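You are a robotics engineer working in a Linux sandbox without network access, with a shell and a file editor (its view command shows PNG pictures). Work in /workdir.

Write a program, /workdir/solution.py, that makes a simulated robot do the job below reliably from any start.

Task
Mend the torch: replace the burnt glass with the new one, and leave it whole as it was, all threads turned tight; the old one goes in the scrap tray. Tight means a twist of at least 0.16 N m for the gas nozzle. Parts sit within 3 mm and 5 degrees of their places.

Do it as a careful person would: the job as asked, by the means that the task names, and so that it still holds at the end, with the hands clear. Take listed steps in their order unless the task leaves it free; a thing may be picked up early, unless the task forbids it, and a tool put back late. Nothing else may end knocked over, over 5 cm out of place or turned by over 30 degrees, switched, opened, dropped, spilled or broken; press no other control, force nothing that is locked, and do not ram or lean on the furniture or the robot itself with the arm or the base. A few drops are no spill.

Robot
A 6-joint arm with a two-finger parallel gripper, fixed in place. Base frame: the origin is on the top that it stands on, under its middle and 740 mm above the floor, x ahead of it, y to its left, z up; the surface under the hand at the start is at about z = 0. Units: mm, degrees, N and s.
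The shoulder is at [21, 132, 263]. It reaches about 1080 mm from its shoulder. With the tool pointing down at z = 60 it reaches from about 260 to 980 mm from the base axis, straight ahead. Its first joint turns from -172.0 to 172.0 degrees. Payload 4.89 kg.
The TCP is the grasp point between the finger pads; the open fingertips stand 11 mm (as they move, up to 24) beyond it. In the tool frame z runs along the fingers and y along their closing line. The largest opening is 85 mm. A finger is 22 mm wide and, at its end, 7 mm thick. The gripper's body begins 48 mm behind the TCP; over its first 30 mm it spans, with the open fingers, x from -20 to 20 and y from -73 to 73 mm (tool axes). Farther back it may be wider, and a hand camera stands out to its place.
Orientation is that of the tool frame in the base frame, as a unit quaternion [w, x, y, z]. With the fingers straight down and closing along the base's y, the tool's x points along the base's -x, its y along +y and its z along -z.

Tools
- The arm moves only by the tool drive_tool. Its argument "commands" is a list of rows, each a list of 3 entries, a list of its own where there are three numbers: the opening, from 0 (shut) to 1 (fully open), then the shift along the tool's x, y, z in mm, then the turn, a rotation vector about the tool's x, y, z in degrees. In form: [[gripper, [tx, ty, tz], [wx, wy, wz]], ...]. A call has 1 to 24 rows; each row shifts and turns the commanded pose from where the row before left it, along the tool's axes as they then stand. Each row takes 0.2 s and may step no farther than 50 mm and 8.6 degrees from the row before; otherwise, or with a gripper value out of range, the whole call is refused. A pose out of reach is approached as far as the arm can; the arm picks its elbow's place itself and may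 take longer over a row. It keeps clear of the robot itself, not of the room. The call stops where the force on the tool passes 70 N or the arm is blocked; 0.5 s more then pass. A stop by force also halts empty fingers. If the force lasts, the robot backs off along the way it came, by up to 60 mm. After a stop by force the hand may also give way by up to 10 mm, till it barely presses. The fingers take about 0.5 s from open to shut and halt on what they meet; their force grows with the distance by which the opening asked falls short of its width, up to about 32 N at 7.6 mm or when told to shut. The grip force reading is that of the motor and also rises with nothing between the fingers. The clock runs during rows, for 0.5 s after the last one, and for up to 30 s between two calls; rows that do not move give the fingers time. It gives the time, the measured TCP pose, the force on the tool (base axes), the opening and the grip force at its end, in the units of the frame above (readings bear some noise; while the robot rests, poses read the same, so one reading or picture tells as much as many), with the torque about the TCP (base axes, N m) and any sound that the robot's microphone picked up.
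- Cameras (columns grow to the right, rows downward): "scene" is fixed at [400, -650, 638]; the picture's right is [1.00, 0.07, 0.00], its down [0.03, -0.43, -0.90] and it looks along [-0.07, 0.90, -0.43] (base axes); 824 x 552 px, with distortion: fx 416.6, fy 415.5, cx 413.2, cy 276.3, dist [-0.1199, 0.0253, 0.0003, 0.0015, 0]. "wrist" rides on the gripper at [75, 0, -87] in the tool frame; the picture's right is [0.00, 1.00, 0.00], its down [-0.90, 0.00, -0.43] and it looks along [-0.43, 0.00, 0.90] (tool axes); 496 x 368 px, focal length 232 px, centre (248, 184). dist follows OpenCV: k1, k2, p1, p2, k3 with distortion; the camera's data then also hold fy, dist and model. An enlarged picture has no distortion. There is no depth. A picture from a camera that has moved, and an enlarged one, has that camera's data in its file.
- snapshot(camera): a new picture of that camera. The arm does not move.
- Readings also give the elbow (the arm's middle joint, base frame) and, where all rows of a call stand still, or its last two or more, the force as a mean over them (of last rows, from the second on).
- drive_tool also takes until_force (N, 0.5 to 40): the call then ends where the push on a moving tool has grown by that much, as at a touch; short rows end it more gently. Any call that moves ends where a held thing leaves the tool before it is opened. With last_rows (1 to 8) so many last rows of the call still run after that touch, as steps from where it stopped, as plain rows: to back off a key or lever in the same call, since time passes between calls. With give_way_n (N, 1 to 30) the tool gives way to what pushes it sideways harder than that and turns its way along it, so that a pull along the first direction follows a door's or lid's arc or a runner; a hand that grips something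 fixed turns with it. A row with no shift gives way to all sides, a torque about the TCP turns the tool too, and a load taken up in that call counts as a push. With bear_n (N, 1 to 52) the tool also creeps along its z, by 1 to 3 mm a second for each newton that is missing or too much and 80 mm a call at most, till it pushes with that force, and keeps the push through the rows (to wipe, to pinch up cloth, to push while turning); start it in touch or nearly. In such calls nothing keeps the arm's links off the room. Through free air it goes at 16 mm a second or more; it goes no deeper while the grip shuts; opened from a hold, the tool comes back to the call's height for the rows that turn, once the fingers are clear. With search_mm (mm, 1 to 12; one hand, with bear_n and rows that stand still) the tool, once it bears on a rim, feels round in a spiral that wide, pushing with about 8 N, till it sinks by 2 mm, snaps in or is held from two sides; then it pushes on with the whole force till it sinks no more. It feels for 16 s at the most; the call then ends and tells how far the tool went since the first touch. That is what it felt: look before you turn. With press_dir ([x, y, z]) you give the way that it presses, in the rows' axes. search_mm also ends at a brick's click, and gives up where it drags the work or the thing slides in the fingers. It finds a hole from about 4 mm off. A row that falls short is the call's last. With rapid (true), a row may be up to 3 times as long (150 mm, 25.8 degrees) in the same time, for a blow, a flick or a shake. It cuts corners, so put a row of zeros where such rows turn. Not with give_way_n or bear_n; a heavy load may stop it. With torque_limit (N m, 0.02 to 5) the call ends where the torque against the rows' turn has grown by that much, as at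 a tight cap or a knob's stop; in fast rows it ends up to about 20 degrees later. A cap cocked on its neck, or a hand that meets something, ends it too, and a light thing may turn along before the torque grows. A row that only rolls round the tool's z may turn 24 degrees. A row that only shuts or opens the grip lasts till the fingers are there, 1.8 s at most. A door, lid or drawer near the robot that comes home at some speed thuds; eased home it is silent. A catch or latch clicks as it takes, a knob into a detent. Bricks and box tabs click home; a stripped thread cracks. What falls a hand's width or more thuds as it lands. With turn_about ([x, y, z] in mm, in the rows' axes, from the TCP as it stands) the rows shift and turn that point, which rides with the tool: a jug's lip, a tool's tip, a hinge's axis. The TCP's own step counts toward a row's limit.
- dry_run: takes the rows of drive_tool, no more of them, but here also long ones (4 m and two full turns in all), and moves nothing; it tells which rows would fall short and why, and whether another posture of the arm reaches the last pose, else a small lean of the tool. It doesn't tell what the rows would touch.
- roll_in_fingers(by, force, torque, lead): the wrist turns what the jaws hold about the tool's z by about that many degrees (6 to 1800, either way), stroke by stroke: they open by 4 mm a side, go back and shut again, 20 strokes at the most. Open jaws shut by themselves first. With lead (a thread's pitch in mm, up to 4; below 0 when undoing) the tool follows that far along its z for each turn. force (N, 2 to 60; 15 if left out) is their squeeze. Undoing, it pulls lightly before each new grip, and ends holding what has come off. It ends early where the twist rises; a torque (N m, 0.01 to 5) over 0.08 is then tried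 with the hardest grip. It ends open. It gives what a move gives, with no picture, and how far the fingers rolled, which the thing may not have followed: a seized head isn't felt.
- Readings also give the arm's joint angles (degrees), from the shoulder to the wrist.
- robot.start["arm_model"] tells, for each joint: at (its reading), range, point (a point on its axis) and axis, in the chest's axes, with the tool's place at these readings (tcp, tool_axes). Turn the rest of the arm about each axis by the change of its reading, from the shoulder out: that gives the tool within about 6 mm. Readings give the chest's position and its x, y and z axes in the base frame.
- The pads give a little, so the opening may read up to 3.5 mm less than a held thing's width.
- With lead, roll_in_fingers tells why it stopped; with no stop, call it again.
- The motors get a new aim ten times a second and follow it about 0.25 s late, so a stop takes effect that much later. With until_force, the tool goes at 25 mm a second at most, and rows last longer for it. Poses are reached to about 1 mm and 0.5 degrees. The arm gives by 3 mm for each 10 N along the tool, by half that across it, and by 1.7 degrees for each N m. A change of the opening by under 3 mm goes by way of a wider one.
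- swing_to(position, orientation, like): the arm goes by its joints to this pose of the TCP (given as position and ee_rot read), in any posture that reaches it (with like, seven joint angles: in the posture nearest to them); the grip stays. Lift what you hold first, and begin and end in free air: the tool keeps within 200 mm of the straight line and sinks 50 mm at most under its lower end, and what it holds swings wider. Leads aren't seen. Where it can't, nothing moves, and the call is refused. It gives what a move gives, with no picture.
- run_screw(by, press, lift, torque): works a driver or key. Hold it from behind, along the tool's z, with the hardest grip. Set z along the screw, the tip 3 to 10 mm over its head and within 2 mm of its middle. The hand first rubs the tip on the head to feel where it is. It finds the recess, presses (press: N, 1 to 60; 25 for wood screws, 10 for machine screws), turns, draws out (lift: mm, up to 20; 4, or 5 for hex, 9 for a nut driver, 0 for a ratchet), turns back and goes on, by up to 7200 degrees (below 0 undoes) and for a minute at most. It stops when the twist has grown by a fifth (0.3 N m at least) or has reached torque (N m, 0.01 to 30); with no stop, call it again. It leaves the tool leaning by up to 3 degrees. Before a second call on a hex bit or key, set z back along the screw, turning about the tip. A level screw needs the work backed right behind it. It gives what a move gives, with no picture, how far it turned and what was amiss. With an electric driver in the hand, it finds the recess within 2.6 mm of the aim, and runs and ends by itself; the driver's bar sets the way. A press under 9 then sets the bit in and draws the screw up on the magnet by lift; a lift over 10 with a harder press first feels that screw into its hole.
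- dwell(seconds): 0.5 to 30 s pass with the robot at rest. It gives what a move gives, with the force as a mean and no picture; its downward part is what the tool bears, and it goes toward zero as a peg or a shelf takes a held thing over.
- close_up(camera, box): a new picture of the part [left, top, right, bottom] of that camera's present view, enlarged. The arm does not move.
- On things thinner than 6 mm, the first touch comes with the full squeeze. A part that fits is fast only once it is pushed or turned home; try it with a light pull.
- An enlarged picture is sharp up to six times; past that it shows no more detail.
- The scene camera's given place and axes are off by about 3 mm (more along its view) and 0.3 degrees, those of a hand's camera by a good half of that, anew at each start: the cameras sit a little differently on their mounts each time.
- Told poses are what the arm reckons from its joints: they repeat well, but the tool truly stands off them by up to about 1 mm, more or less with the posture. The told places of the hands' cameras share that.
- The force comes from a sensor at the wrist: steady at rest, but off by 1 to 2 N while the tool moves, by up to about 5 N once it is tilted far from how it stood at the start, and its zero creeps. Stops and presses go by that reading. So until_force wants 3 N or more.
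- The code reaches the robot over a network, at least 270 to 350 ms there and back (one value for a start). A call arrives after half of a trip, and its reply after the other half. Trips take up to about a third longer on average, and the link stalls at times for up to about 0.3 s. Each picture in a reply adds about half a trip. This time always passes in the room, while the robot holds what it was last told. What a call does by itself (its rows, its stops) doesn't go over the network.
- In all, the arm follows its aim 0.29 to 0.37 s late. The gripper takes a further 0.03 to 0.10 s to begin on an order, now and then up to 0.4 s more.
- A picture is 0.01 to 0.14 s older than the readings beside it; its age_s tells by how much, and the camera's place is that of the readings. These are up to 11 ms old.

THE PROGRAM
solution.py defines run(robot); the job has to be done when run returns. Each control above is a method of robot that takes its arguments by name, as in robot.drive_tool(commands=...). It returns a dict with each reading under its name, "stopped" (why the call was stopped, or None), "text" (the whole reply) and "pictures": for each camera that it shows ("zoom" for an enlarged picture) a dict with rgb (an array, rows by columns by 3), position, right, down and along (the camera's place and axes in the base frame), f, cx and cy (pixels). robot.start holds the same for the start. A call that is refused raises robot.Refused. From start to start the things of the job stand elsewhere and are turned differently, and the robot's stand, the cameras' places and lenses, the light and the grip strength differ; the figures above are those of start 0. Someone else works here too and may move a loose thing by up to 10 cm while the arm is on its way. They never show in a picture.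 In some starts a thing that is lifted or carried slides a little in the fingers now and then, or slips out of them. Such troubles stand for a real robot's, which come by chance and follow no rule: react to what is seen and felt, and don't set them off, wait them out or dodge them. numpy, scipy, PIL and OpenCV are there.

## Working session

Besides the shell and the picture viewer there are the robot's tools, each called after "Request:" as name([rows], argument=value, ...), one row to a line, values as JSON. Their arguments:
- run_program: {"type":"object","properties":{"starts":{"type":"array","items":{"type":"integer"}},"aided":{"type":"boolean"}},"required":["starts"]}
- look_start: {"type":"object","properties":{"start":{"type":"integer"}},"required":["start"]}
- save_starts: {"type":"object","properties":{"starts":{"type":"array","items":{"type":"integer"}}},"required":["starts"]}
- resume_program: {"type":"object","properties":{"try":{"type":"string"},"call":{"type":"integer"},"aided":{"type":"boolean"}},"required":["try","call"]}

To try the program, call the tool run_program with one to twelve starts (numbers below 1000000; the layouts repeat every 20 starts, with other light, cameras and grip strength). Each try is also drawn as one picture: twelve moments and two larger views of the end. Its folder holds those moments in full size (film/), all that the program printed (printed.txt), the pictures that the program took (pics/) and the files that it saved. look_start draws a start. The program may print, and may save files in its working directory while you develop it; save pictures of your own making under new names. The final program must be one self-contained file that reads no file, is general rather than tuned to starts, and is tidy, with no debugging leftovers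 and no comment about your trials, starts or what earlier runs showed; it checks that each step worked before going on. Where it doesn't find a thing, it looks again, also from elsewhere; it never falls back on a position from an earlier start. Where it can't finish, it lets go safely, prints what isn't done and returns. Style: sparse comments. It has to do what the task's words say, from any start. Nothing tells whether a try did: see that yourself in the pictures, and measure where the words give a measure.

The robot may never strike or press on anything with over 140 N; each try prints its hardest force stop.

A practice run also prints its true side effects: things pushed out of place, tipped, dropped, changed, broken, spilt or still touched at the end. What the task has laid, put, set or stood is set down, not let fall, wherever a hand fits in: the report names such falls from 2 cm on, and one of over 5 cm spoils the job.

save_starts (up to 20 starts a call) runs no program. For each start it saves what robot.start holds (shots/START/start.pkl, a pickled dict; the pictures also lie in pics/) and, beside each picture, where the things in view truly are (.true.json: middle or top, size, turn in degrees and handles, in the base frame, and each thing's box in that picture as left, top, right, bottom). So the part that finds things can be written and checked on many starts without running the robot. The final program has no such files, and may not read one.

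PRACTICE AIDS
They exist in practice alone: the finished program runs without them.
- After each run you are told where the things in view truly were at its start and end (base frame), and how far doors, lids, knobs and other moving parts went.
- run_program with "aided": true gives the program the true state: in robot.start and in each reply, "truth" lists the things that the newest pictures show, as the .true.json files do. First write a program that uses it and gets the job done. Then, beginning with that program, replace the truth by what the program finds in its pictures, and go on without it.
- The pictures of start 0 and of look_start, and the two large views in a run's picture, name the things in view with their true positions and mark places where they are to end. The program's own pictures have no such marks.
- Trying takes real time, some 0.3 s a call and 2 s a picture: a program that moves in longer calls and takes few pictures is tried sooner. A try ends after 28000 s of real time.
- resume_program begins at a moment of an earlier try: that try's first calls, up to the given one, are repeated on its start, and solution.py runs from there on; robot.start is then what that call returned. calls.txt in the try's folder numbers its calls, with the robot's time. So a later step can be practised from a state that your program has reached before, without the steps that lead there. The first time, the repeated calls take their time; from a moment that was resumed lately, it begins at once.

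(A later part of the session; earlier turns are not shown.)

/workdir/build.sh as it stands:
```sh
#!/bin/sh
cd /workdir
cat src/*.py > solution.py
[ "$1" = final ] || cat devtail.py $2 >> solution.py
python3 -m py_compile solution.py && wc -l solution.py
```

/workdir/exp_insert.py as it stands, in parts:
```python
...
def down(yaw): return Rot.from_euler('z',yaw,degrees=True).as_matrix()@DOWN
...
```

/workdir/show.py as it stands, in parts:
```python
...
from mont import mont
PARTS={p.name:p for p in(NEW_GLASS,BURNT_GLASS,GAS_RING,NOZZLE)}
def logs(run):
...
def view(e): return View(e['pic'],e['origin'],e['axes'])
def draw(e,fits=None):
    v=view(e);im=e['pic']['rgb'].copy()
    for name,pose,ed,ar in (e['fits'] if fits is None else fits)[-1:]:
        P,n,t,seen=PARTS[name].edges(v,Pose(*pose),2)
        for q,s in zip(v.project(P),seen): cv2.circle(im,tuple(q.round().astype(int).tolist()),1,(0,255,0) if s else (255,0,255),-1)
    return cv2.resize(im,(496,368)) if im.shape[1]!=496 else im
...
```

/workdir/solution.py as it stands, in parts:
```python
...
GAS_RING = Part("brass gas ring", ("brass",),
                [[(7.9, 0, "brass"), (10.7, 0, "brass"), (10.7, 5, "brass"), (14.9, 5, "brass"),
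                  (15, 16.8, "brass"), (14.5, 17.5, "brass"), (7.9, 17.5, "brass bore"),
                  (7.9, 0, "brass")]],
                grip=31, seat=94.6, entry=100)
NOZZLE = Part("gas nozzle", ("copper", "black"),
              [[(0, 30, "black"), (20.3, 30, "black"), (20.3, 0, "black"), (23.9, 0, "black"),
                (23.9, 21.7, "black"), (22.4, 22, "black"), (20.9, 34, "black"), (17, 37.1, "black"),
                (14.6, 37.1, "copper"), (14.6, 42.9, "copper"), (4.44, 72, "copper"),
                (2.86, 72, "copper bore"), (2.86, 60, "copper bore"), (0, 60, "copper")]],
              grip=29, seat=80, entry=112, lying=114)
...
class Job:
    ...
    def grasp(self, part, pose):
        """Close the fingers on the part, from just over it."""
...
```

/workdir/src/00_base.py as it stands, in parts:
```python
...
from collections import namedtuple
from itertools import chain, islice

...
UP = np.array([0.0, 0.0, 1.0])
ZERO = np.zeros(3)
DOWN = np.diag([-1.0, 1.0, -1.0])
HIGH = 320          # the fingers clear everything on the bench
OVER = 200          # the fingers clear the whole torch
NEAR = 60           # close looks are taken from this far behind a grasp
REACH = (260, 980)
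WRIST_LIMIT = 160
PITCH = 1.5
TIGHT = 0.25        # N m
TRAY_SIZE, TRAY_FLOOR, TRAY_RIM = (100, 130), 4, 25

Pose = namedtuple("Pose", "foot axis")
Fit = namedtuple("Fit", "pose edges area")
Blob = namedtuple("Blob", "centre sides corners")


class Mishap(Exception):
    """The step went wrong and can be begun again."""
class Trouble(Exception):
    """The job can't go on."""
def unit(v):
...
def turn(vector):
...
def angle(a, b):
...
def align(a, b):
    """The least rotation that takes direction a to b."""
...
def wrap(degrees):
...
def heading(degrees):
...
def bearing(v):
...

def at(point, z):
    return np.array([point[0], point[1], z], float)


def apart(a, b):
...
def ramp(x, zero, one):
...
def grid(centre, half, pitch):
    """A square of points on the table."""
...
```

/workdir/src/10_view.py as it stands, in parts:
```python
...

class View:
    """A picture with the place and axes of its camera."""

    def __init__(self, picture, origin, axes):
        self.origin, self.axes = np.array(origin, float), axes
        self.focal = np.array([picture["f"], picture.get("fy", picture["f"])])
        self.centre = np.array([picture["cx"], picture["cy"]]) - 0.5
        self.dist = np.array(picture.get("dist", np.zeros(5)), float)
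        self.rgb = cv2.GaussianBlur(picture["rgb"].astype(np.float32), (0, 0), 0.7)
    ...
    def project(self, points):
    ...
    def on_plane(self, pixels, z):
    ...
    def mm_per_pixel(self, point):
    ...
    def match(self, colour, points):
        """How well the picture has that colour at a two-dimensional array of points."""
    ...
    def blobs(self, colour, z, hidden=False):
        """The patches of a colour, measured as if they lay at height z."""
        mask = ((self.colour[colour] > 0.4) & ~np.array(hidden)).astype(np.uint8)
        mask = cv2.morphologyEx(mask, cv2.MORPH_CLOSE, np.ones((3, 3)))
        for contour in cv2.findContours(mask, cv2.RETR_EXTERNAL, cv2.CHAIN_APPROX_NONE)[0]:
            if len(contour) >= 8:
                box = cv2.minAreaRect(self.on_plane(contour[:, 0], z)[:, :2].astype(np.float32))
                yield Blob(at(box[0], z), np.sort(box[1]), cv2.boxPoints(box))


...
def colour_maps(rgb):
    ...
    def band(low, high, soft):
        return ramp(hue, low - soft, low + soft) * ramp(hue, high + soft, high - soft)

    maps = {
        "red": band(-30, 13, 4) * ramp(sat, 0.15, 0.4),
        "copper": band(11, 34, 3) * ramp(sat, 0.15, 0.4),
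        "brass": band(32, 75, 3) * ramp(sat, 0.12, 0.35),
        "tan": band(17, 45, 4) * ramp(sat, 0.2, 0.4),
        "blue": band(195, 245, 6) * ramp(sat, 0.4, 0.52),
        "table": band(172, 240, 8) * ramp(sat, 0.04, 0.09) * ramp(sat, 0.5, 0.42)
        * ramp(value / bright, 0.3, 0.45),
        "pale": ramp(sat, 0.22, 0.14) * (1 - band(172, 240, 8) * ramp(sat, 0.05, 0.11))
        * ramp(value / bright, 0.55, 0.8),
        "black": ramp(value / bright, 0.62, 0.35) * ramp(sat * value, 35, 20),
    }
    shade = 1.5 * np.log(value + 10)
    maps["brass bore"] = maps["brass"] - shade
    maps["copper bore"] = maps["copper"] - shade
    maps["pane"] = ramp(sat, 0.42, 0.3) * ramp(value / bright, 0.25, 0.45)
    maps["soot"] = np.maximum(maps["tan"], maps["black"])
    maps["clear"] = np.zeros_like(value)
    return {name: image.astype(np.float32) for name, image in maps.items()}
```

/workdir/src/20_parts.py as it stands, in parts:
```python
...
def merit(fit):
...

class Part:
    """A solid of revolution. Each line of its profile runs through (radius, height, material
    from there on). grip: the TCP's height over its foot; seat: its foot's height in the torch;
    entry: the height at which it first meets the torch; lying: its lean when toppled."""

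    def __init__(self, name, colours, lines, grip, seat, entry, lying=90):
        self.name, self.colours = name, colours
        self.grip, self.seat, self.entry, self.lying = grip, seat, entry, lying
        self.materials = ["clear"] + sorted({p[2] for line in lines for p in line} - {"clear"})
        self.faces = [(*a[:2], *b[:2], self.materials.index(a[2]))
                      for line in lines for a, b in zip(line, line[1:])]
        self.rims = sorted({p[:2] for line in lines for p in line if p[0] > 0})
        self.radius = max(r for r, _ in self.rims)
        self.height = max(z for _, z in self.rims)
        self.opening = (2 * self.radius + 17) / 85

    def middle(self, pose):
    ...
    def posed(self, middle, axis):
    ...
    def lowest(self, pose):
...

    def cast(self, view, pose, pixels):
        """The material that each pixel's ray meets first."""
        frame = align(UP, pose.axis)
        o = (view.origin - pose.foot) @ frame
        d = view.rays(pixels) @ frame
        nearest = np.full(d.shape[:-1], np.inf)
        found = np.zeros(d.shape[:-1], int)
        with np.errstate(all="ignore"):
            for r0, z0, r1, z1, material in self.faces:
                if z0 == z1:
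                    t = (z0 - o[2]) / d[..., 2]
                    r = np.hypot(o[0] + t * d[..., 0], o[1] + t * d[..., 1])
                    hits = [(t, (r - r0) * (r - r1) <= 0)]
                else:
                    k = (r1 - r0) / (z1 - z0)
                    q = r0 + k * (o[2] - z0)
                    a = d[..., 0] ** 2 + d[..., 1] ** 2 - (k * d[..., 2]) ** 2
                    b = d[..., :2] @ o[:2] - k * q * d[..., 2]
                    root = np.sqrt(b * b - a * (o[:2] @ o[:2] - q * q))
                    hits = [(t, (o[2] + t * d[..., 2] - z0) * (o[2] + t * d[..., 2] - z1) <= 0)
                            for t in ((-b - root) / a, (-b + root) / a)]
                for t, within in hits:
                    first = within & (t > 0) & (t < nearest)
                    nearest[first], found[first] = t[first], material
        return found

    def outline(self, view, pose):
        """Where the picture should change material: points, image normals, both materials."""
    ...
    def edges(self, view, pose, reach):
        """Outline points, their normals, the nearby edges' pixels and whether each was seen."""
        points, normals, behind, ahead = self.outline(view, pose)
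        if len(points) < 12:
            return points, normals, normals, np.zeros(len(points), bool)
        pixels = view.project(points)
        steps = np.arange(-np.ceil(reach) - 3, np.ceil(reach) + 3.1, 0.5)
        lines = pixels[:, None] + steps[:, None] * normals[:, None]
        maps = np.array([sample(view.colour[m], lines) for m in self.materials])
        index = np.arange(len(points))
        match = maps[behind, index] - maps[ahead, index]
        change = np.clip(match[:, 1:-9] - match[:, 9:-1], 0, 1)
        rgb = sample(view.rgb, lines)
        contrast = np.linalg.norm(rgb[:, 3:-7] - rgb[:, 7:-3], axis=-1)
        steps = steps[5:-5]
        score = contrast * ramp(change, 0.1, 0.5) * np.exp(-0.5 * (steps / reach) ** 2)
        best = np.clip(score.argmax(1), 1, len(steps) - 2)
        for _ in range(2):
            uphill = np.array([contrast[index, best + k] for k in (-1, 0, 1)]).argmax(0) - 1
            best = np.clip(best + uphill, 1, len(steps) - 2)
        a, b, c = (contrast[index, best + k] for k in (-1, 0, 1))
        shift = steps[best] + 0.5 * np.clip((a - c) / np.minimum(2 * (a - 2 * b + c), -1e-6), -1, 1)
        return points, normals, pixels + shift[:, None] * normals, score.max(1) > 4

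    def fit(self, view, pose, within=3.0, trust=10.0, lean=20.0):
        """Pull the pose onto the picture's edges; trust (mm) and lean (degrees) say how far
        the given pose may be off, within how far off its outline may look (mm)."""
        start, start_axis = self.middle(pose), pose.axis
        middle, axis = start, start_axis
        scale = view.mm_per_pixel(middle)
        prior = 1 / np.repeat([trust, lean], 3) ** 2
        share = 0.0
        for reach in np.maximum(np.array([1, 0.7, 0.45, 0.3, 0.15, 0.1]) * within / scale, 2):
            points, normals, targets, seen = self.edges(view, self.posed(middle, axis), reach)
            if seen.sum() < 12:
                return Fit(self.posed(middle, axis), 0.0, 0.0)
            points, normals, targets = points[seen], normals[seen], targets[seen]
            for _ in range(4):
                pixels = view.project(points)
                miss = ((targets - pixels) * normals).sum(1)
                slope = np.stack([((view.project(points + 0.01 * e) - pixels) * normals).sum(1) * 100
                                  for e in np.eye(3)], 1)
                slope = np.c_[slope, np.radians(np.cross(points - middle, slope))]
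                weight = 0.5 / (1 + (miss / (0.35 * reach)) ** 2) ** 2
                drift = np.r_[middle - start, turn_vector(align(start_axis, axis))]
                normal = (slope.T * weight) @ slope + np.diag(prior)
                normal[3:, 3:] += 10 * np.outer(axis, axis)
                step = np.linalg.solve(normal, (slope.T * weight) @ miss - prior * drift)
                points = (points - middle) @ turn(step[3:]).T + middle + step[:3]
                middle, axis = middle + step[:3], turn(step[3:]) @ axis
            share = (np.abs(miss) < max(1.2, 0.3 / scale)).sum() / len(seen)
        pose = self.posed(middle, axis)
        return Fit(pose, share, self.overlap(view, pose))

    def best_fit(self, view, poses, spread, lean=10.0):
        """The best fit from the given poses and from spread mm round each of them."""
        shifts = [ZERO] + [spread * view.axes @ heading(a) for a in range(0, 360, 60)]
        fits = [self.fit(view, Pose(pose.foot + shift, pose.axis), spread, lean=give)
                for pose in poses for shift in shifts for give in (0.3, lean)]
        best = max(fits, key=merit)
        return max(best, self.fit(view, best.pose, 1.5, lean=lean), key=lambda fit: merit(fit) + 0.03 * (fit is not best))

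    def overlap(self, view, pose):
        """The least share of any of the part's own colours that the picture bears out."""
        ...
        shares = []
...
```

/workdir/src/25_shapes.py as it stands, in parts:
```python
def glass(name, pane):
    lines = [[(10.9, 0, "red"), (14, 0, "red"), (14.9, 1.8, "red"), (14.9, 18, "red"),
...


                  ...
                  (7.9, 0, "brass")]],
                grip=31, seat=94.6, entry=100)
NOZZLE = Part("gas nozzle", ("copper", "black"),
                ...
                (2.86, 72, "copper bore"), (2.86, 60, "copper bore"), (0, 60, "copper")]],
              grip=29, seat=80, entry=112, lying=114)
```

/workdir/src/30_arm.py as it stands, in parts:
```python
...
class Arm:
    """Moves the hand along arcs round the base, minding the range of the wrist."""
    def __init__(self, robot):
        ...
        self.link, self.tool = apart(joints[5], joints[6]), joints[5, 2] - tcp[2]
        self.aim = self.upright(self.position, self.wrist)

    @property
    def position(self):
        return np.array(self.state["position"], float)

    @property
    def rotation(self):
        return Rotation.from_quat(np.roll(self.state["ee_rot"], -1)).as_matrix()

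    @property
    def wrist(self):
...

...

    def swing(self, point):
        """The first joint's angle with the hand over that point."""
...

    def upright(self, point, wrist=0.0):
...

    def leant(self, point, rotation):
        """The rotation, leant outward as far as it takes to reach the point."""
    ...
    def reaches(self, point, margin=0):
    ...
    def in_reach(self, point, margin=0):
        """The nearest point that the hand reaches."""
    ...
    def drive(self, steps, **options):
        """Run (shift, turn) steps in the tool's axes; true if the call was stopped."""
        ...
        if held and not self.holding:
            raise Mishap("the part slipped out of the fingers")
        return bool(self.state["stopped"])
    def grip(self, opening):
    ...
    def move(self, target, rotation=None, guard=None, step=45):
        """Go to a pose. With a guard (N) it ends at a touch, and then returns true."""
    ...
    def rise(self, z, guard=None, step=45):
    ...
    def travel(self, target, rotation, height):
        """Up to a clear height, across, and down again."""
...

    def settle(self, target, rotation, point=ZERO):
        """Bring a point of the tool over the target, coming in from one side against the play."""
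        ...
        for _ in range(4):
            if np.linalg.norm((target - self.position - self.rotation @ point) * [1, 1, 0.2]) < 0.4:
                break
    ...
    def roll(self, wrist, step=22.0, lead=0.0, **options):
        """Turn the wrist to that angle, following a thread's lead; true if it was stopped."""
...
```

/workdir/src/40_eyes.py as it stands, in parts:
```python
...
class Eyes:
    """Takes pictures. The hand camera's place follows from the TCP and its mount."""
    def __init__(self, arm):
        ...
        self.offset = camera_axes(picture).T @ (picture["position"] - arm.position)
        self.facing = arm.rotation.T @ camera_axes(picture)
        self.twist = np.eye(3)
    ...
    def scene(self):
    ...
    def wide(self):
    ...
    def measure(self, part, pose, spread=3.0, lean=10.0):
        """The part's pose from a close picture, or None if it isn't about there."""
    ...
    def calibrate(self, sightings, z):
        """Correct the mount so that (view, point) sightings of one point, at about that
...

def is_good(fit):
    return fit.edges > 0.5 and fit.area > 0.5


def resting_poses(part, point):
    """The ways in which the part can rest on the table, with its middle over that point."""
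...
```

View /workdir/v/a.png

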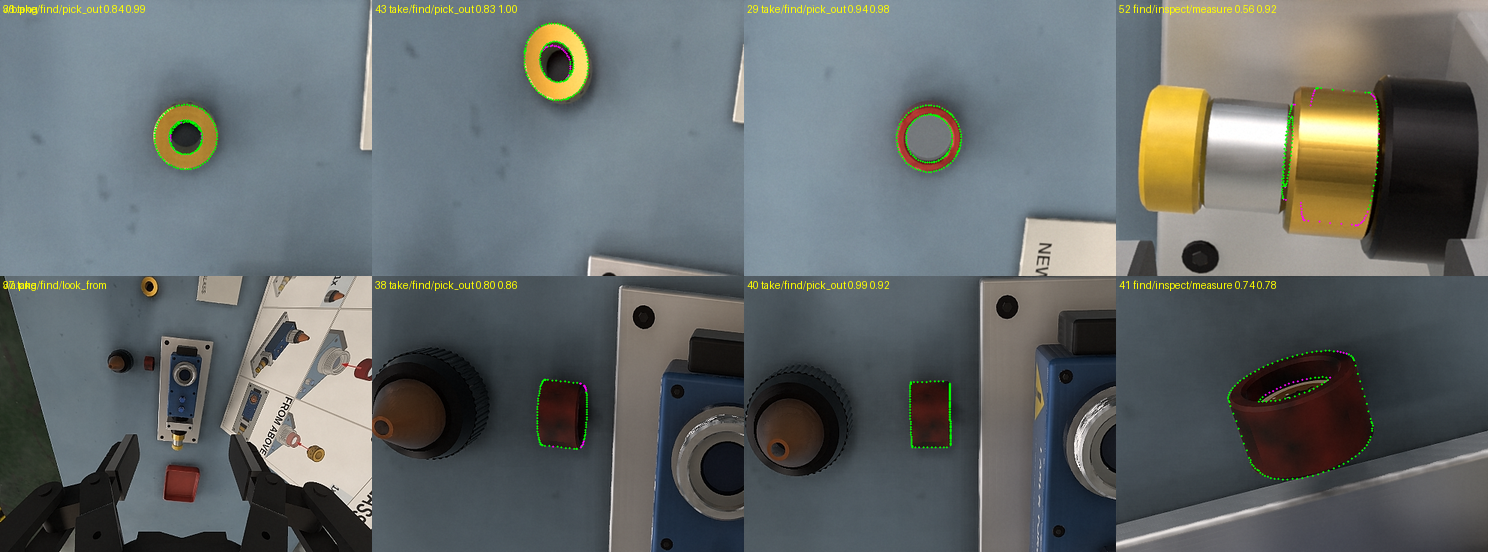

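```bash
cd /workdir && python3 - <<'E'
p='/workdir/src/10_view.py';s=open(p).read()
s=s.replace('''    maps["brass bore"] = maps["brass"] - shade
    maps["copper bore"] = maps["copper"] - shade
''','''    maps["brass bore"] = maps["brass"] - shade
    maps["copper bore"] = maps["copper"] - shade
    maps["ember"] = maps["red"] * ramp(value / bright, 1.5, 0.65)
''')
s=s.replace('''        "blue": band''','''        "blue": band''')
open(p,'w').write(s)
p='/workdir/src/20_parts.py';s=open(p).read()
s=s.replace('''    entry: the height at which it first meets the torch; lying: its lean when toppled."""

    def __init__(self, name, colours, lines, grip, seat, entry, lying=90):
        self.name, self.colours = name, colours
        self.grip, self.seat, self.entry, self.lying = grip, seat, entry, lying
''','''    entry: the height at which it first meets the torch; waist: where it is held when toppled;
    lying: its lean then."""

    def __init__(self, name, colours, lines, grip, seat, entry, waist, lying=90):
        self.name, self.colours, self.grip = name, colours, grip
        self.seat, self.entry, self.waist, self.lying = seat, entry, waist, lying
''')
s=s.replace('''        self.rims = sorted''','''        self.faint = np.array([m in ("clear", "black", "brass bore") for m in self.materials])
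        self.rims = sorted''')
s=s.replace('''        """Outline points, their normals, the nearby edges' pixels and whether each was seen."""
        points, normals, behind, ahead = self.outline(view, pose)
        if len(points) < 12:
            return points, normals, normals, np.zeros(len(points), bool)
''','''        """Outline points, their normals, the nearby edges' pixels, whether each was seen,
        and how surely it should have been."""
        points, normals, behind, ahead = self.outline(view, pose)
        due = np.where(self.faint[behind] & self.faint[ahead], 0.25, 1.0)
        if len(points) < 12:
            return points, normals, normals, np.zeros(len(points), bool), due
''')
s=s.replace('score.max(1) > 4\n','score.max(1) > 4, due\n')
s=s.replace('points, normals, targets, seen = self','points, normals, targets, seen, due = self')
s=s.replace('share = (np.abs(miss) < max(1.2, 0.3 / scale)).sum() / len(seen)','share = due[seen] @ (np.abs(miss) < max(1.2, 0.3 / scale)) / due.sum()')
a=s.index('    def best_fit');b=s.index('    def overlap')
s=s[:a]+'''    def best_fit(self, view, poses, spread, lean=10.0, allowed=lambda pose: True):
        """The best fit from the given poses and from spread mm round each of them.
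        A fit that changes the lean has to be clearly better than one that keeps it."""
        shifts = [ZERO] + [spread * view.axes @ heading(a) for a in range(0, 360, 60)]
        starts = [Pose(pose.foot + shift, pose.axis) for pose in poses for shift in shifts]
        fits = []
        for give in (0.3, lean):
            tries = [self.fit(view, pose, spread, lean=give) for pose in starts]
            fits.append(max((fit for fit in tries if allowed(fit.pose)), key=merit,
                            default=Fit(poses[0], 0.0, 0.0)))
        return fits[1] if merit(fits[1]) > merit(fits[0]) + 0.05 else fits[0]

'''+s[b:]
open(p,'w').write(s)
p='/workdir/src/25_shapes.py';s=open(p).read()
a=s.index('def glass');b=s.index('GAS_RING')
s='''def glass(name, rim, pane):
    lines = [[(10.9, 0, rim), (14, 0, rim), (14.9, 1.8, rim), (14.9, 18, rim), (10.9, 18, rim),
              (10.9, 13, pane), (0, 13, pane)],
             [(10.9, 0, rim), (10.9, 10, pane), (0, 10, pane)]]
    return Part(name, (rim, pane), lines, grip=32.5, seat=82, entry=88, waist=9)


NEW_GLASS = glass("new glass", "red", "pane")
BURNT_GLASS = glass("burnt glass", "ember", "soot")
'''+s[b:]
s=s.replace('entry=100)','entry=100, waist=11)').replace('entry=112, lying','entry=112, waist=13, lying')
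open(p,'w').write(s)
for p in('show.py',):
    s=open('/workdir/'+p).read().replace('P,n,t,seen=','P,n,t,seen,_=');open('/workdir/'+p,'w').write(s)
E
cat > t10.py <<'E'
from show import *
import time
np.set_printoptions(precision=2,suppress=True,linewidth=200)
for run in sys.argv[1:]:
  for k,e in enumerate(logs(run)):
    if not e['fits']: continue
    name,pose,ed,ar=e['fits'][-1];p=PARTS[name];v=view(e);t=e['truth'].get(name)
    pose=Pose(*pose)
    if t and t['tilt']==0 and 'pick_out' in e['tag'] and apart(np.array(t['centre']),pose.foot)<15: pose=p.posed(np.array(t['centre'])+[1,1,0],UP)
    f=p.best_fit(v,[pose],3)
    print(k,e['tag'][-20:].ljust(20),name[:9],'old %.2f %.2f new %.2f %.2f lean %.1f'%(ed,ar,f.edges,f.area,angle(f.pose.axis,UP)),p.middle(f.pose)-t['centre'])
E
python3 t10.py 014_start0 014_start15 | awk 'NR>6' | grep -v 'survey/measure' | cut -c1-120
```

```text
16 find/inspect/measure gas nozzl old 0.76 0.88 new 0.87 0.88 lean 0.3 [ 0.74  0.43 -0.08]
17 take/grasp/measure   gas nozzl old 0.55 0.96 new 0.60 0.96 lean 0.7 [ 1.22  0.83 -0.97]
19 /set_down/check_held gas nozzl old 0.62 0.95 new 0.68 0.95 lean 0.1 [ 1.29  0.52 -0.63]
20 find/inspect/measure brass gas old 0.89 0.96 new 0.95 0.96 lean 0.3 [0.75 0.18 0.84]
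21 take/grasp/measure   brass gas old 0.84 0.96 new 0.90 0.96 lean 0.3 [ 0.68  0.56 -0.24]
23 /set_down/check_held brass gas old 0.86 0.97 new 0.84 0.97 lean 0.5 [ 0.66 -0.34  0.08]
24 find/inspect/measure burnt gla old 0.81 0.86 new 0.82 0.82 lean 0.6 [0.58 0.5  0.04]
25 take/grasp/measure   burnt gla old 0.77 0.86 new 0.77 0.84 lean 0.3 [ 0.49  0.59 -0.57]
27 /set_down/check_held burnt gla old 0.57 0.86 new 0.83 0.86 lean 0.5 [-0.14  0.54 -1.26]
29 take/find/pick_out   new glass old 0.94 0.98 new 0.95 0.98 lean 9.3 [ 2.53  0.47 -0.14]
30 find/inspect/measure new glass old 0.92 0.93 new 0.93 0.93 lean 0.1 [0.71 0.1  0.22]
31 take/grasp/measure   new glass old 0.88 0.93 new 0.88 0.93 lean 0.2 [ 0.61  0.41 -0.11]
32 a>/fit_in/check_held new glass old 0.90 0.94 new 0.90 0.94 lean 0.2 [ 0.43  0.36 -0.62]
33 in/insert/check_held new glass old 0.88 0.95 new 0.89 0.95 lean 0.3 [ 0.4   0.57 -0.47]
34 t_in/inspect/measure new glass old 0.81 0.98 new 0.81 0.98 lean 0.2 [-0.19  0.17  0.03]
36 take/find/pick_out   brass gas old 0.84 0.99 new 0.84 0.99 lean 10.2 [ 3.56 -1.09 -5.34]
37 take/find/pick_out   brass gas old 0.20 0.25 new 0.24 0.25 lean 83.5 [ 45.47 223.32   7.96]
38 take/find/pick_out   brass gas old 0.22 0.03 new 0.23 0.03 lean 11.4 [-14.51 212.82  94.4 ]
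39 take/find/pick_out   brass gas old 0.31 0.36 new 0.32 0.39 lean 51.3 [208.13 246.98   8.75]
40 take/find/pick_out   brass gas old 0.50 0.69 new 0.50 0.69 lean 107.5 [355.58  79.98   6.66]
43 take/find/pick_out   brass gas old 0.83 1.00 new 0.82 0.95 lean 0.0 [-0.36 -2.76 -5.61]
44 take/find/pick_out   brass gas old 0.23 0.20 new 0.24 0.20 lean 82.8 [ 49.59 219.6   16.  ]
45 take/find/pick_out   brass gas old 0.31 0.39 new 0.33 0.41 lean 116.2 [200.8  242.32   3.14]
46 take/find/pick_out   brass gas old 0.35 0.21 new 0.35 0.21 lean 66.1 [ 36.2  220.99   9.65]
47 take/find/pick_out   brass gas old 0.30 0.52 new 0.30 0.52 lean 89.9 [320.99  75.94   5.19]
49 take/find/pick_out   brass gas old 0.53 0.94 new 0.57 0.94 lean 83.1 [305.15  74.95  12.9 ]
51 take/find/pick_out   brass gas old 0.52 0.98 new 0.55 0.98 lean 99.7 [305.89  76.8   14.66]
52 find/inspect/measure brass gas old 0.56 0.92 new 0.73 0.93 lean 89.5 [300.99  73.03  34.62]
2 run/survey/pick_out  gas nozzl old 0.39 0.10 new 0.49 0.10 lean 119.3 [395.25 509.05 -93.59]
3 run/survey/pick_out  gas nozzl old 0.19 0.21 new 0.24 0.22 lean 139.4 [403.1  454.35 -98.89]
5 run/survey/pick_out  gas nozzl old 0.82 0.80 new 0.92 0.80 lean 0.1 [-1.71  0.49  1.13]
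26 find/inspect/measure gas nozzl old 0.81 0.90 new 0.91 0.90 lean 0.1 [-0.04  0.02  0.14]
27 take/grasp/measure   gas nozzl old 0.72 0.95 new 0.78 0.95 lean 0.1 [-0.1   0.34  0.15]
29 /set_down/check_held gas nozzl old 0.68 0.96 new 0.75 0.96 lean 0.1 [-0.14  0.3  -0.38]
30 find/inspect/measure brass gas old 0.85 0.97 new 0.93 0.97 lean 0.3 [-0.22  0.06  0.34]
31 take/grasp/measure   brass gas old 0.78 0.96 new 0.83 0.96 lean 0.4 [-0.15  0.12  0.26]
33 /set_down/check_held brass gas old 0.84 0.95 new 0.83 0.95 lean 0.1 [0.27 0.56 0.44]
34 find/inspect/measure burnt gla old 0.81 0.87 new 0.81 0.84 lean 0.2 [-0.78  0.41  0.51]
35 take/grasp/measure   burnt gla old 0.74 0.84 new 0.74 0.82 lean 0.4 [-0.75  0.65 -0.12]
36 find/inspect/measure burnt gla old 0.08 0.00 new 0.07 0.00 lean 13.1 [ 80.2    2.22 172.84]
38 take/find/pick_out   burnt gla old 0.80 0.86 new 0.81 0.85 lean 89.8 [-0.22 -0.11 -0.68]
40 take/find/pick_out   burnt gla old 0.99 0.92 new 0.99 0.91 lean 90.8 [ 0.16 -0.16 -0.22]
41 find/inspect/measure burnt gla old 0.74 0.78 new 0.74 0.79 lean 89.8 [ 0.2  -0.01 -0.09]
```

```bash
cd /workdir && python3 - <<'E'
p='/workdir/src/00_base.py';s=open(p).read()
s=s.replace('''Blob = namedtuple("Blob", "centre sides corners")
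''','')
s=s.replace('''TRAY_SIZE, TRAY_FLOOR, TRAY_RIM = (100, 130), 4, 25
''','''THREAD = 4.7        # how far the nozzle sinks as it is screwed on
TRAY_SIZE, TRAY_FLOOR, TRAY_RIM = np.array([100, 130]), 4, 25
''')
s=s.replace('''def at(point''','''def facing(direction):
    """The tool pointing down, with its camera side toward that direction."""
    return turn(UP * (bearing(direction) - 180)) @ DOWN


def toppled(pose):
    return angle(pose.axis, UP) > 35


def at(point''')
open(p,'w').write(s)

p='/workdir/src/10_view.py';s=open(p).read()
s=s.replace('''                box = cv2.minAreaRect(self.on_plane(contour[:, 0], z)[:, :2].astype(np.float32))
                yield Blob(at(box[0], z), np.sort(box[1]), cv2.boxPoints(box))
''','''                yield Blob(self.on_plane(contour[:, 0], z))
''')
s=s.replace('''class View:''','''class Blob:
    """The least rectangle round some level points."""

    def __init__(self, points):
        centre, sides, slope = cv2.minAreaRect(points[:, :2].astype(np.float32))
        order = np.argsort(sides)
        self.centre, self.sides = at(centre, points[0, 2]), np.array(sides)[order]
        self.axes = np.array([heading(slope), heading(slope + 90)])[order]

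    def depth(self, points):
        """How far inside the points are."""
        return (self.sides / 2 - np.abs((points - self.centre) @ self.axes.T)).min(-1)


class View:''')
s=s.replace('''    maps["clear"] =''','''    maps["dark"] = ramp(value / bright, 2, 0)
    maps["clear"] =''')
open(p,'w').write(s)

p='/workdir/src/20_parts.py';s=open(p).read()
s=s.replace('''        return fits[1] if merit(fits[1]) > merit(fits[0]) + 0.05 else fits[0]
''','''        best = fits[1] if merit(fits[1]) > merit(fits[0]) + 0.05 else fits[0]
        finer = self.fit(view, best.pose, 1.0, lean=lean)
        return finer if best.edges and merit(finer) > merit(best) - 0.03 else best
''')
s=s.replace('''    def cast(self''','''    def resting(self, point, axis):
        """The pose on the table with its middle over that point."""
        pose = self.posed(at(point, 0), axis)
        return Pose(pose.foot - UP * self.lowest(pose), axis)

    def grasp_point(self, pose, rotation):
        if not toppled(pose):
            return self.middle(pose) - rotation[:, 2] * (self.grip - self.height / 2)
        point = pose.foot + pose.axis * self.waist - rotation[:, 2] * 13
        return at(point, max(point[2], self.lowest(pose) + 28))

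    def cast(self''')
s=s.replace('''class Part:''','''def is_good(fit):
    return fit.edges > 0.5 and fit.area > 0.5


class Part:''')
s=s.rstrip()+'''

    def guesses(self, view, point):
        """The ways of resting that would put the part's own colour round that point's pixel."""
        pixel = view.project(point)
        steps = np.linspace(-2.4, 2.4, 50) * self.radius / view.mm_per_pixel(point)
        pixels = pixel + np.stack(np.meshgrid(steps, steps), -1)
        axes = [UP, -UP] + [turn(heading(a) * self.lying) @ UP for a in range(0, 360, 30)]
        for pose in [self.resting(point, axis) for axis in axes] + [Pose(UP * self.seat, UP)]:
            z = self.middle(pose)[2]
            pose = self.posed(view.on_plane(pixel, z), pose.axis)
            own = pixels[self.cast(view, pose, pixels) == self.materials.index(self.colours[0])]
            if len(own):
                yield self.posed(view.on_plane(2 * pixel - (own.min(0) + own.max(0)) / 2, z), pose.axis)


'''
open(p,'w').write(s)

p='/workdir/src/40_eyes.py';s=open(p).read()
s=s[:s.index('def is_good')]
s=s.replace('self.facing','self.mount')
open(p,'w').write(s)

p='/workdir/src/30_arm.py';s=open(p).read()
s=s.replace('''        self.aim = self.upright(self.position, self.wrist)
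''','''        self.aim = self.upright(self.position, self.wrist)
        self.part = self.grasp = None       # what is held, and its pose in the tool's axes
''')
s=s.replace('''    def swing(self''','''    @property
    def held_pose(self):
        return Pose(self.position + self.rotation @ self.grasp.foot, self.rotation @ self.grasp.axis)

    def hold(self, part, pose):
        self.part = part
        self.grasp = Pose(self.rotation.T @ (pose.foot - self.position), self.rotation.T @ pose.axis)

    def swing(self''')
s=s.replace('''    def leant(self''','''    def wrist_for(self, point, rotation):
        return wrap(self.swing(point) - bearing(-rotation[:, 0]))

    def leant(self''')
s=s.replace('''    def settle(self, target, rotation, point=ZERO):''','''    def settle(self, target, rotation, within, point=ZERO):''')
s=s.replace('* [1, 1, 0.2]) < 0.4:','* [1, 1, 0.3]) < within:')
s=s.replace('''            raise Mishap("the part slipped''','''            raise Mishap(f"the {self.part.name} slipped''')
open(p,'w').write(s)
E
cat > src/50_job.py <<'E'
# ---------------------------------------------------------------- the bench

class Bench:
    """What is known of the bench, and how to look for things on it."""

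    def __init__(self, arm, eyes):
        self.arm, self.eyes = arm, eyes
        self.neck = None        # where the torch's axis meets the table
        self.tray = None
        self.overviews = []
        self.known = {}         # where each part was last seen or left

    def seat(self, part):
        return Pose(at(self.neck, part.seat), UP)

    def in_torch(self, pose):
        return apart(pose.foot, self.neck) < 6 and 70 < pose.foot[2] < 105 and angle(pose.axis, UP) < 12

    def look_from(self, point, height=HIGH):
        point = self.arm.in_reach(at(point, height), 20)
        self.arm.travel(point, self.arm.upright(point), height)
        return self.eyes.wide()

    def is_over(self, point, within):
        return apart(self.arm.in_reach(point, 20), self.arm.position) < within

    def sweep(self, near, count):
        """Lookouts that between them cover the reach, the nearest first."""
        points = [at(self.arm.hub, 0) + r * heading(a) for a in range(-120, 121, 30) for r in (480, 800)]
        return sorted(points, key=lambda point: apart(point, near))[:count]

    def torch_guesses(self):
        """Places at which the scene camera sees copper above black above blue."""
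        view = self.eyes.scene()
        points = grid(self.arm.hub, REACH[1], 5)
        score = self.arm.reaches(points).astype(float)
        for colour, heights in (("copper", (121, 129, 137)), ("black", (88, 98, 108))):
            score *= np.mean([view.match(colour, points + UP * z) for z in heights], 0)
        score *= 0.05 + ndimage.uniform_filter(view.match("blue", points + UP * 45), 21)
        for _ in range(3):
            best = points.reshape(-1, 3)[score.argmax()]
            if score.max() > 0:
                yield best
            score[apart(points, best) < 120] = 0

    def survey(self):
        """Find the torch, then look at it from all round to calibrate the hand camera."""
        arm, eyes = self.arm, self.eyes
        for lookout in chain(self.torch_guesses(), self.sweep(arm.position, 18)):
            pose = self.pick_out(NOZZLE, self.look_from(lookout), lookout)
            if pose:
                break
        else:
            raise Trouble("the torch is nowhere to be seen")
        sightings, self.overviews = [], []
        for height, wrists in ((HIGH, (135, 45, -45, -135)), (OVER - 15, (-135, -45, 45, 135))):
            for wrist in wrists:
                arm.travel(at(pose.foot, height), arm.upright(pose.foot, wrist), height)
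                if height == HIGH:
                    self.overviews.append(eyes.wide())
                seen = eyes.measure(NOZZLE, Pose(at(pose.foot, NOZZLE.seat), UP), 4, lean=0.3)
                if seen:
                    pose = pose if sightings else seen
                    sightings.append((eyes.last, NOZZLE.middle(seen)))
            if len(sightings) < (3 if height == HIGH else 6):
                raise Mishap("the nozzle isn't seen clearly")
        self.neck = at(eyes.calibrate(sightings, NOZZLE.seat + NOZZLE.height / 2), 0)
        self.known = {part: self.seat(part) for part in (NOZZLE, GAS_RING, BURNT_GLASS)}

    def lookouts(self, colour, sizes, near):
        """Places from which to look for a thing with a patch of that colour and size."""
        def patches(views):
            found = [blob.centre for view in views for blob in view.blobs(colour, 10)
                     if sizes[0] < blob.sides[1] < sizes[1] and self.arm.reaches(blob.centre, -40)
                     and view.match("table", grid(blob.centre, blob.sides[1] / 2 + 55, 6)).mean() > 0.25]
            return sorted(found, key=lambda point: apart(point, self.neck if near is None else near))[:8]

        def places():
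            yield from patches(self.overviews) if near is None else [near]
            yield from patches([self.eyes.scene()])
            yield self.neck
            yield from self.sweep(self.neck, 6)

        visited = []
        for place in places():
            if all(apart(place, other) > 50 for other in visited):
                visited.append(place)
                yield place

    def plausible(self, part, pose):
        low, middle = part.lowest(pose), part.middle(pose)
        if self.neck is None:
            return abs(low - part.seat) < 15 and not toppled(pose)
        if part is GAS_RING and np.mean([v.match("brass", middle[None, None]) for v in self.overviews]) > 0.3:
            return False    # brass that showed while the ring was still covered
        return -15 < low < 25 or 0 < low < 125 and apart(middle, self.neck) < 130

    def pick_out(self, part, view, near):
        """The part's rough pose, if it is one of the patches of its colour in this view."""
        size = 2 * part.radius
        points = [blob.centre for blob in view.blobs(part.colours[0], part.height / 2)
                  if 0.25 * size < blob.sides[1] < 2.2 * size and self.arm.reaches(blob.centre, -60)]
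        if part is BURNT_GLASS:     # red on red: it is the darkest spot in the tray
            floor = grid(self.tray.centre, 70, 3) + UP * 15
            dark = ndimage.gaussian_filter(view.match("dark", floor), 2.5) * (self.tray.depth(floor) > 14)
            points.append(floor.reshape(-1, 3)[dark.argmax()])
        fits = []
        for point in sorted(points, key=lambda point: apart(point, near))[:5]:
            close = self.eyes.close(point, 2.2 * size)
            guesses = list(part.guesses(close, point))
            rough = sorted((part.fit(close, pose, 5) for pose in guesses), key=merit)
            fits.append(part.best_fit(close, guesses[:2] + [fit.pose for fit in rough[-3:]], 3,
                                      allowed=lambda pose: self.plausible(part, pose)))
            if merit(fits[-1]) > 0.65:
                break
        fit = max(fits, key=merit, default=None)
        if fit and is_good(fit):
            middle, axis = part.middle(fit.pose), fit.pose.axis
            if abs(axis[2]) > 0.9:
                axis = UP * np.sign(axis[2])
            return part.posed(middle, axis)

    def find(self, part):
        """Bring the hand close over the part, turned for grasping it. Returns its pose."""
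        last = self.known.get(part)
        if last and self.in_torch(last):
            pose = self.inspect(part, last, self.arm.upright(self.neck))
            if pose:
                return pose
        for lookout in self.lookouts(part.colours[0], (10, 70), last and part.middle(last)):
            for _ in range(3):
                view = self.look_from(lookout)
                pose = self.pick_out(part, view, lookout)
                if pose is None:
                    break
                lookout = part.middle(pose)
                if self.is_over(lookout, 30):
                    pose = self.inspect(part, pose, self.clear_grasp(part, pose, view))
                    if pose:
                        return pose
        raise Trouble(f"the {part.name} is nowhere to be seen")

    def inspect(self, part, pose, rotation):
        self.arm.travel(part.grasp_point(pose, rotation) - NEAR * rotation[:, 2], rotation, OVER)
        pose = self.eyes.measure(part, pose, 4)
        if pose:
            self.known[part] = pose
        return pose

    def bare(self, points, views, part):
        """How surely each point is free of anything but that part."""
        bare = np.max([view.match("table", points) for view in views], 0)
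        if part is BURNT_GLASS:
            bare[self.tray.depth(points) > 6] = 1
        for other, pose in self.known.items():
            if other is not part:
                bare[apart(points, other.middle(pose)) < other.radius + 10] = 0
        return bare

    def clear_grasp(self, part, pose, view):
        """The rotation of the hand that keeps fingers and camera over bare table. A part that
        needs much righting is taken aslant if there is room."""
        if self.in_torch(pose):
            return self.arm.upright(self.neck)
        lean, middle = angle(pose.axis, UP), at(part.middle(pose), 0)
        righting = toppled(pose) and part is not BURNT_GLASS
        if 35 < lean < 150:
            sides = {0: 0, 180: 2 * righting} | ({} if part is NOZZLE else {90: 3, -90: 3})
            options = [(facing(heading(bearing(pose.axis) + a)), a == 0, sides[a]) for a in sides]
        else:
            options = [(self.arm.upright(middle, wrist), True, 0) for wrist in range(-150, 151, 15)]
        fingers = np.array([(x, side * (part.radius + y), 1 if y < 25 else 0.3) for x in (-14, 0, 14)
                            for side in (-1, 1) for y in (10, 16, 22, 35, 50)])
        camera = np.array([(x, y, 0.15) for x in (70, 100, 130, 160) for y in (-35, 0, 35)])

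        def clutter(rotation, shape):
            points = middle + (shape * [1, 1, 0]) @ rotation.T
            return (1 - self.bare(points[None], [view], part)[0]) @ shape[:, 2]

        choices = []
        for rotation, slantable, cost in options:
            wrist = abs(self.arm.wrist_for(middle, rotation))
            cost += wrist / 150 + 100 * (wrist > 168) + clutter(rotation, fingers) + clutter(rotation, camera)
            if righting and lean > 100 and slantable and clutter(rotation, camera) < 0.1:
                rotation, cost = turn(np.cross(UP, rotation[:, 0]) * 35) @ rotation, cost - 2
            choices.append((cost, rotation))
        return min(choices, key=lambda choice: choice[0])[1]

    def tray_in(self, view):
        hidden, slack = False, 18
        if self.arm.part:
            pixels = np.stack(np.meshgrid(*map(np.arange, view.size)), -1)
            hidden = ndimage.binary_dilation(self.arm.part.cast(view, self.arm.held_pose, pixels), iterations=4)
            slack = TRAY_SIZE * 0.33
        for blob in view.blobs("red", TRAY_RIM, hidden):
            if (blob.sides < TRAY_SIZE + 22).all() and (blob.sides > TRAY_SIZE - slack).all():
                return blob

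    def find_tray(self, height=HIGH):
        for lookout in self.lookouts("red", (90, 190), self.tray and self.tray.centre):
            for _ in range(3):
                tray = self.tray_in(self.look_from(lookout, height))
                if tray is None:
                    break
                self.tray, lookout = tray, tray.centre
                if self.is_over(lookout, 40):
                    return
            height = HIGH
        raise Trouble("the scrap tray is nowhere to be seen")

    def free_spots(self, part, wanted=85):
        """Places near the torch with bare table all round, the best first."""
        points = grid(self.neck, 400, 5)
        bare = (self.bare(points, self.overviews, part) > 0.5) & (self.tray.depth(points) < 0)
        room = 5 * ndimage.distance_transform_edt(np.pad(bare, 1))[1:-1, 1:-1]
        cost = apart(points, self.neck) + 4 * np.maximum(wanted - room, 0)
        cost[(room < 45) | ~self.arm.reaches(points, 100)] = np.inf
        for _ in range(6):
            if np.isfinite(cost.min()):
                spot = points.reshape(-1, 3)[cost.argmin()]
                cost[apart(points, spot) < 70] = np.inf
                yield spot

    def work_place(self, part):
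        """A free spot, and the side to which the tool may lean far over there."""
        def cost(choice):
            spot, side = choice
            strip = spot + np.array([[side * x + np.cross(UP, side) * y for y in range(-60, 61, 20)]
                                     for x in range(40, 301, 20)])
            clutter = (1 - self.bare(strip, self.overviews, part)).mean(1)
            return clutter @ np.linspace(3, 1, len(clutter)) + max(apart(spot, self.arm.hub) - 600, 0) / 20

        return min(((spot, heading(self.arm.swing(spot) + side * offset))
                    for spot in self.free_spots(part, 110) for side in (-1, 1) for offset in (30, 45, 60, 75)),
                   key=cost)


# ---------------------------------------------------------------- the job

class Job:
    def __init__(self, robot):
        self.arm = Arm(robot)
        self.eyes = Eyes(self.arm)
        self.bench = Bench(self.arm, self.eyes)

    def check_held(self):
        """Measure how the part sits in the fingers, for it may have slid."""
        part, due = self.arm.part, self.arm.held_pose
        view = self.eyes.close(part.middle(due), 1.6 * part.radius + 8)
        fit = part.best_fit(view, [due], 2.5)
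        if merit(fit) < 0.62:
            across, middle = self.arm.rotation[:, 1], part.middle(due)
            poses = [part.posed(middle - UP * drop, turn(across * lean) @ due.axis)
                     for drop in (0, 7) for lean in (-40, -20, 0, 20, 40)]
            fit = max(fit, part.best_fit(view, poses, 3.5), key=merit)
        if is_good(fit):
            self.arm.hold(part, fit.pose)
        return is_good(fit)

    def erect(self, rotation):
        """The rotation, tilted so that a part held roughly upright is quite so."""
        axis = rotation @ self.arm.grasp.axis
        return align(axis, UP) @ rotation if 1.5 < angle(axis, UP) < 35 else rotation

    def clear_height(self):
        """The height of the hand at which the held part passes over the torch."""
        arm = self.arm
        return arm.part.entry + 24 + max(arm.position[2] - arm.part.lowest(arm.held_pose), 26)

    def carry(self, point, rotation):
        height = self.clear_height()
        self.arm.travel(at(point, height), rotation, height)

    def close_on(self, part):
        self.arm.grip(0)
        width = self.arm.state["gripper_width"]
        if min(abs(width - 2 * part.radius), abs(width - part.height)) > 3.2:
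            raise Mishap(f"the fingers missed the {part.name}")

    def pick(self, part, pose):
        """Grasp the part from just over it, and lift it."""
        arm, seated = self.arm, self.bench.in_torch(pose)
        rotation = arm.aim
        if not seated and not toppled(pose) and angle(pose.axis, UP) > 5:
            rotation = align(UP, pose.axis) @ rotation
        target = part.grasp_point(pose, rotation)
        if seated:
            target = at(self.bench.neck, target[2])
        arm.grip(part.opening)
        arm.move(target - 32 * rotation[:, 2], rotation)
        if arm.move(target, guard=6, step=5):
            if np.linalg.norm(arm.position - target) > 5:
                raise Mishap(f"a finger met something beside the {part.name}")
            arm.move(arm.position + UP)
        seen = self.eyes.measure(part, pose)
        if seen is None or np.linalg.norm(part.middle(seen) - part.middle(pose)) > 4:
            raise Mishap(f"the {part.name} isn't between the fingers")
        self.close_on(part)
        arm.hold(part, seen)
        if seated and part is NOZZLE:
            self.unscrew()
        if arm.move(arm.position + UP * (28 if part is NOZZLE else 12), guard=10):
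            raise Mishap(f"the {part.name} is caught")
        arm.rise(self.clear_height())

    def take(self, part):
        """Pick the part up from wherever it is; one that is to be used is righted first."""
        for _ in range(6):
            pose = self.bench.find(part)
            self.pick(part, pose)
            if part is BURNT_GLASS or not toppled(pose):
                return
            self.right()
        raise Trouble(f"the {part.name} doesn't stay upright")

    def let_go(self):
        arm = self.arm
        self.bench.known[arm.part] = arm.held_pose
        opening, arm.part = arm.part.opening, None
        arm.grip(opening)

    def set_down(self, point, rotation, slack=5):
        """Put the held part on a surface at that point; false if something is in the way."""
        arm, part = self.arm, self.arm.part
        pose = Pose(rotation @ arm.grasp.foot, rotation @ arm.grasp.axis)
        target = point - at(part.middle(pose), part.lowest(pose))
        arm.move(target + UP * 35, rotation)
        if not arm.move(target + UP * (slack + 3), guard=5):
            arm.move(target - UP * 6, guard=4, step=1.5)
        if arm.position[2] > target[2] + slack:
            arm.rise(self.clear_height())
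            return False
        self.let_go()
        arm.move(arm.position - NEAR * arm.aim[:, 2])
        return True

    def is_free(self, spot):
        """Whether nothing has come to lie on the spot under the hand."""
        arm, view = self.arm, self.eyes.wide()
        points = grid(spot, arm.part.radius + 12, 3)
        shown = ndimage.binary_erosion(arm.part.cast(view, arm.held_pose, view.project(points)) == 0, iterations=3)
        taken = sum(view.match(colour, points) for colour in ("red", "brass", "copper", "pale")) > 0.5
        return (shown & taken).sum() < 15

    def park(self):
        """Put the held part on a free piece of table."""
        part = self.arm.part
        for spot in self.bench.free_spots(part):
            self.carry(spot, self.arm.upright(spot))
            self.check_held()
            if self.is_free(spot) and self.set_down(spot, self.erect(self.arm.aim)):
                return
        raise Trouble(f"there is no free place for the {part.name}")

    def right(self):
        """Put a toppled part down with the tool leaning over, so that it comes to stand, or to
        lie if it was upside down. If the grasp doesn't allow that, lay it ready for one that does."""
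        arm = self.arm
        spot, side = self.bench.work_place(arm.part)
        self.check_held()
        x, y, z = arm.grasp.axis
        lean = np.degrees(np.arctan2(x, -z)) * (abs(y) < 0.5)
        tilt = min(lean, 60) if 0 < lean < 97 else lean - 90 if 120 < lean < 155 else 0
        level = facing(-side) if tilt else turn(UP * (bearing(side) - bearing(DOWN @ arm.grasp.axis))) @ DOWN
        self.carry(spot, level)
        arm.move(arm.position, turn(np.cross(UP, side) * tilt) @ level)
        done = self.set_down(spot, arm.aim, slack=12)
        arm.rise(OVER - 50)
        arm.move(arm.position, level)
        if not done:
            self.park()

    def take_off(self, part):
        self.take(part)
        self.park()

    def scrap(self):
        arm, bench = self.arm, self.bench
        self.take(BURNT_GLASS)
        bench.find_tray(self.clear_height())
        spot = at(bench.tray.centre, TRAY_FLOOR)
        inward = arm.in_reach(spot, 90) - spot
        spot += unit(inward) * min(np.linalg.norm(inward), 12)
        self.check_held()
        if not self.set_down(spot, self.erect(arm.upright(spot))):
            self.park()
            raise Mishap("something is in the way in the tray")
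        bench.find_tray()
        if bench.tray.depth(BURNT_GLASS.middle(bench.known[BURNT_GLASS])) < 10:
            raise Mishap("the tray isn't where the burnt glass was put")

    def insert(self):
        """Lower the held part into its seat; true if it went all the way."""
        arm, part, neck = self.arm, self.arm.part, self.bench.neck
        foot = at(neck, part.seat + THREAD * (part is NOZZLE))
        above = at(neck, part.entry + 8)
        for fine in (False, True):
            if not self.check_held() or toppled(arm.held_pose):
                return False
            rotation = self.erect(arm.upright(neck))
            if fine:
                arm.settle(above, rotation, 0.4, arm.grasp.foot)
            else:
                arm.move(above - rotation @ arm.grasp.foot, rotation)
        due = (foot - rotation @ arm.grasp.foot)[2]
        if part is not NOZZLE or not arm.move(at(arm.position, due + 9), guard=4, step=3):
            arm.move(at(arm.position, due - 4), guard=4, step=1)
        if arm.position[2] > due + 2:
            arm.drive([(ZERO, ZERO)] * 8, bear_n=6, search_mm=3.5)
            self.check_held()
            return arm.held_pose.foot[2] < foot[2] + 2.5
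        return True

    def fit_in(self, part):
        arm, bench = self.arm, self.bench
        self.take(part)
        self.carry(bench.neck, arm.upright(bench.neck))
        for _ in range(2):
            if self.insert():
                break
            if arm.rise(self.clear_height(), guard=10):
                raise Mishap(f"the {part.name} is caught")
        else:
            self.park()
            raise Mishap(f"the {part.name} doesn't go in")
        if part is NOZZLE:
            self.screw_on()
        self.let_go()
        due = bench.seat(part)
        pose = bench.inspect(part, due, arm.upright(bench.neck))
        if pose is None or np.linalg.norm(pose.foot - due.foot) > 2.5 or angle(pose.axis, UP) > 4:
            raise Mishap(f"the {part.name} doesn't sit in its place")

    def regrip(self, height, wrist):
        """Take hold of the nozzle anew, with the wrist at that angle."""
        arm, foot = self.arm, at(self.bench.neck, height)
        arm.grip(NOZZLE.opening)
        arm.roll(wrist)
        arm.settle(foot + UP * NOZZLE.grip, arm.aim, 0.9)
        self.close_on(NOZZLE)
        arm.hold(NOZZLE, Pose(at(arm.position, height), UP))

    def unscrew(self):
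        """Turn stroke by stroke till a light pull lifts the nozzle."""
        arm, height = self.arm, self.arm.held_pose.foot[2]
        for _ in range(8):
            start = arm.wrist
            arm.roll(-WRIST_LIMIT, lead=PITCH, torque_limit=0.9)
            if not arm.move(arm.position + UP * 8, guard=6, step=2):
                return
            height = min(height + PITCH * (start - arm.wrist) / 360, NOZZLE.seat + THREAD)
            self.regrip(height, WRIST_LIMIT)
        raise Trouble("the gas nozzle doesn't come off")

    def screw_on(self):
        """Quick strokes till the twist rises, then a slow one from a fresh grip till it is tight."""
        arm, height = self.arm, self.arm.held_pose.foot[2]
        for _ in range(9):
            start = arm.wrist
            snug = arm.roll(WRIST_LIMIT, step=9, lead=PITCH, torque_limit=0.07)
            height = max(height - PITCH * (arm.wrist - start) / 360, NOZZLE.seat)
            self.regrip(height, -20 if snug else -WRIST_LIMIT)
            if snug and arm.roll(arm.wrist + 34, step=1.5, lead=PITCH, torque_limit=TIGHT):
                return
        raise Mishap("the gas nozzle doesn't get tight")

    def free_hand(self):
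        """Leave whatever is held where it can stay, and lift the open hand clear."""
        arm, part = self.arm, self.arm.part
        if part and arm.holding and not self.bench.in_torch(arm.held_pose):
            self.park()
        elif part:
            fell = arm.opening == 0 and not arm.holding
            self.let_go()
            if fell:
                self.bench.known[part] = part.resting(self.bench.known[part].foot, UP)
        arm.grip(max(arm.opening, GAS_RING.opening, min(1.0, (arm.state["gripper_width"] + 10) / 85) * arm.holding))
        arm.rise(OVER)

    def attempt(self, name, step):
        for count in range(6):
            try:
                if count:
                    self.free_hand()
                return step()
            except Mishap as mishap:
                print(f"While {name}: {mishap}.")
        raise Trouble("it went wrong too often")

    def mend(self):
        """Do the steps in turn. Returns the names of those that aren't done."""
        steps = [("finding the torch", self.bench.survey),
                 ("finding the scrap tray", self.bench.find_tray),
                 ("taking off the gas nozzle", lambda: self.take_off(NOZZLE)),
                 ("taking off the gas ring", lambda: self.take_off(GAS_RING)),
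                 ("putting the burnt glass in the scrap tray", self.scrap),
                 ("fitting the new glass", lambda: self.fit_in(NEW_GLASS)),
                 ("fitting the gas ring", lambda: self.fit_in(GAS_RING)),
                 ("screwing the gas nozzle tight", lambda: self.fit_in(NOZZLE))]
        undone = [name for name, _ in steps]
        for name, step in steps:
            try:
                self.attempt(name, step)
                undone.remove(name)
            except (Trouble, self.arm.robot.Refused) as trouble:
                print(f"Gave up {name}: {trouble}.")
                self.withdraw()
                if step != self.scrap or self.bench.in_torch(self.bench.known[BURNT_GLASS]):
                    break
        return undone

    def withdraw(self):
        """Empty the hand, setting a part down where it is if it can't be parked, and go up."""
        arm = self.arm
        for _ in range(2):
            with suppress(Mishap, Trouble, arm.robot.Refused):
                self.free_hand()
                arm.rise(HIGH)
                return
            with suppress(Mishap, arm.robot.Refused):
                if arm.part and arm.holding:
                    arm.move(at(arm.position, 20), guard=4, step=3)
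                    self.let_go()


def run(robot):
    job = Job(robot)
    undone = job.mend()
    job.withdraw()
    print("Not done: " + "; ".join(undone) + "." if undone else "The torch is mended.")
E
sed -i 's/^from itertools import chain, islice/from contextlib import suppress\nfrom itertools import chain/' src/00_base.py; ./build.sh dev; python3 -m pyflakes solution.py 2>&1 | head
```

```text
1224 solution.py
python3.13: No module named pyflakes
```

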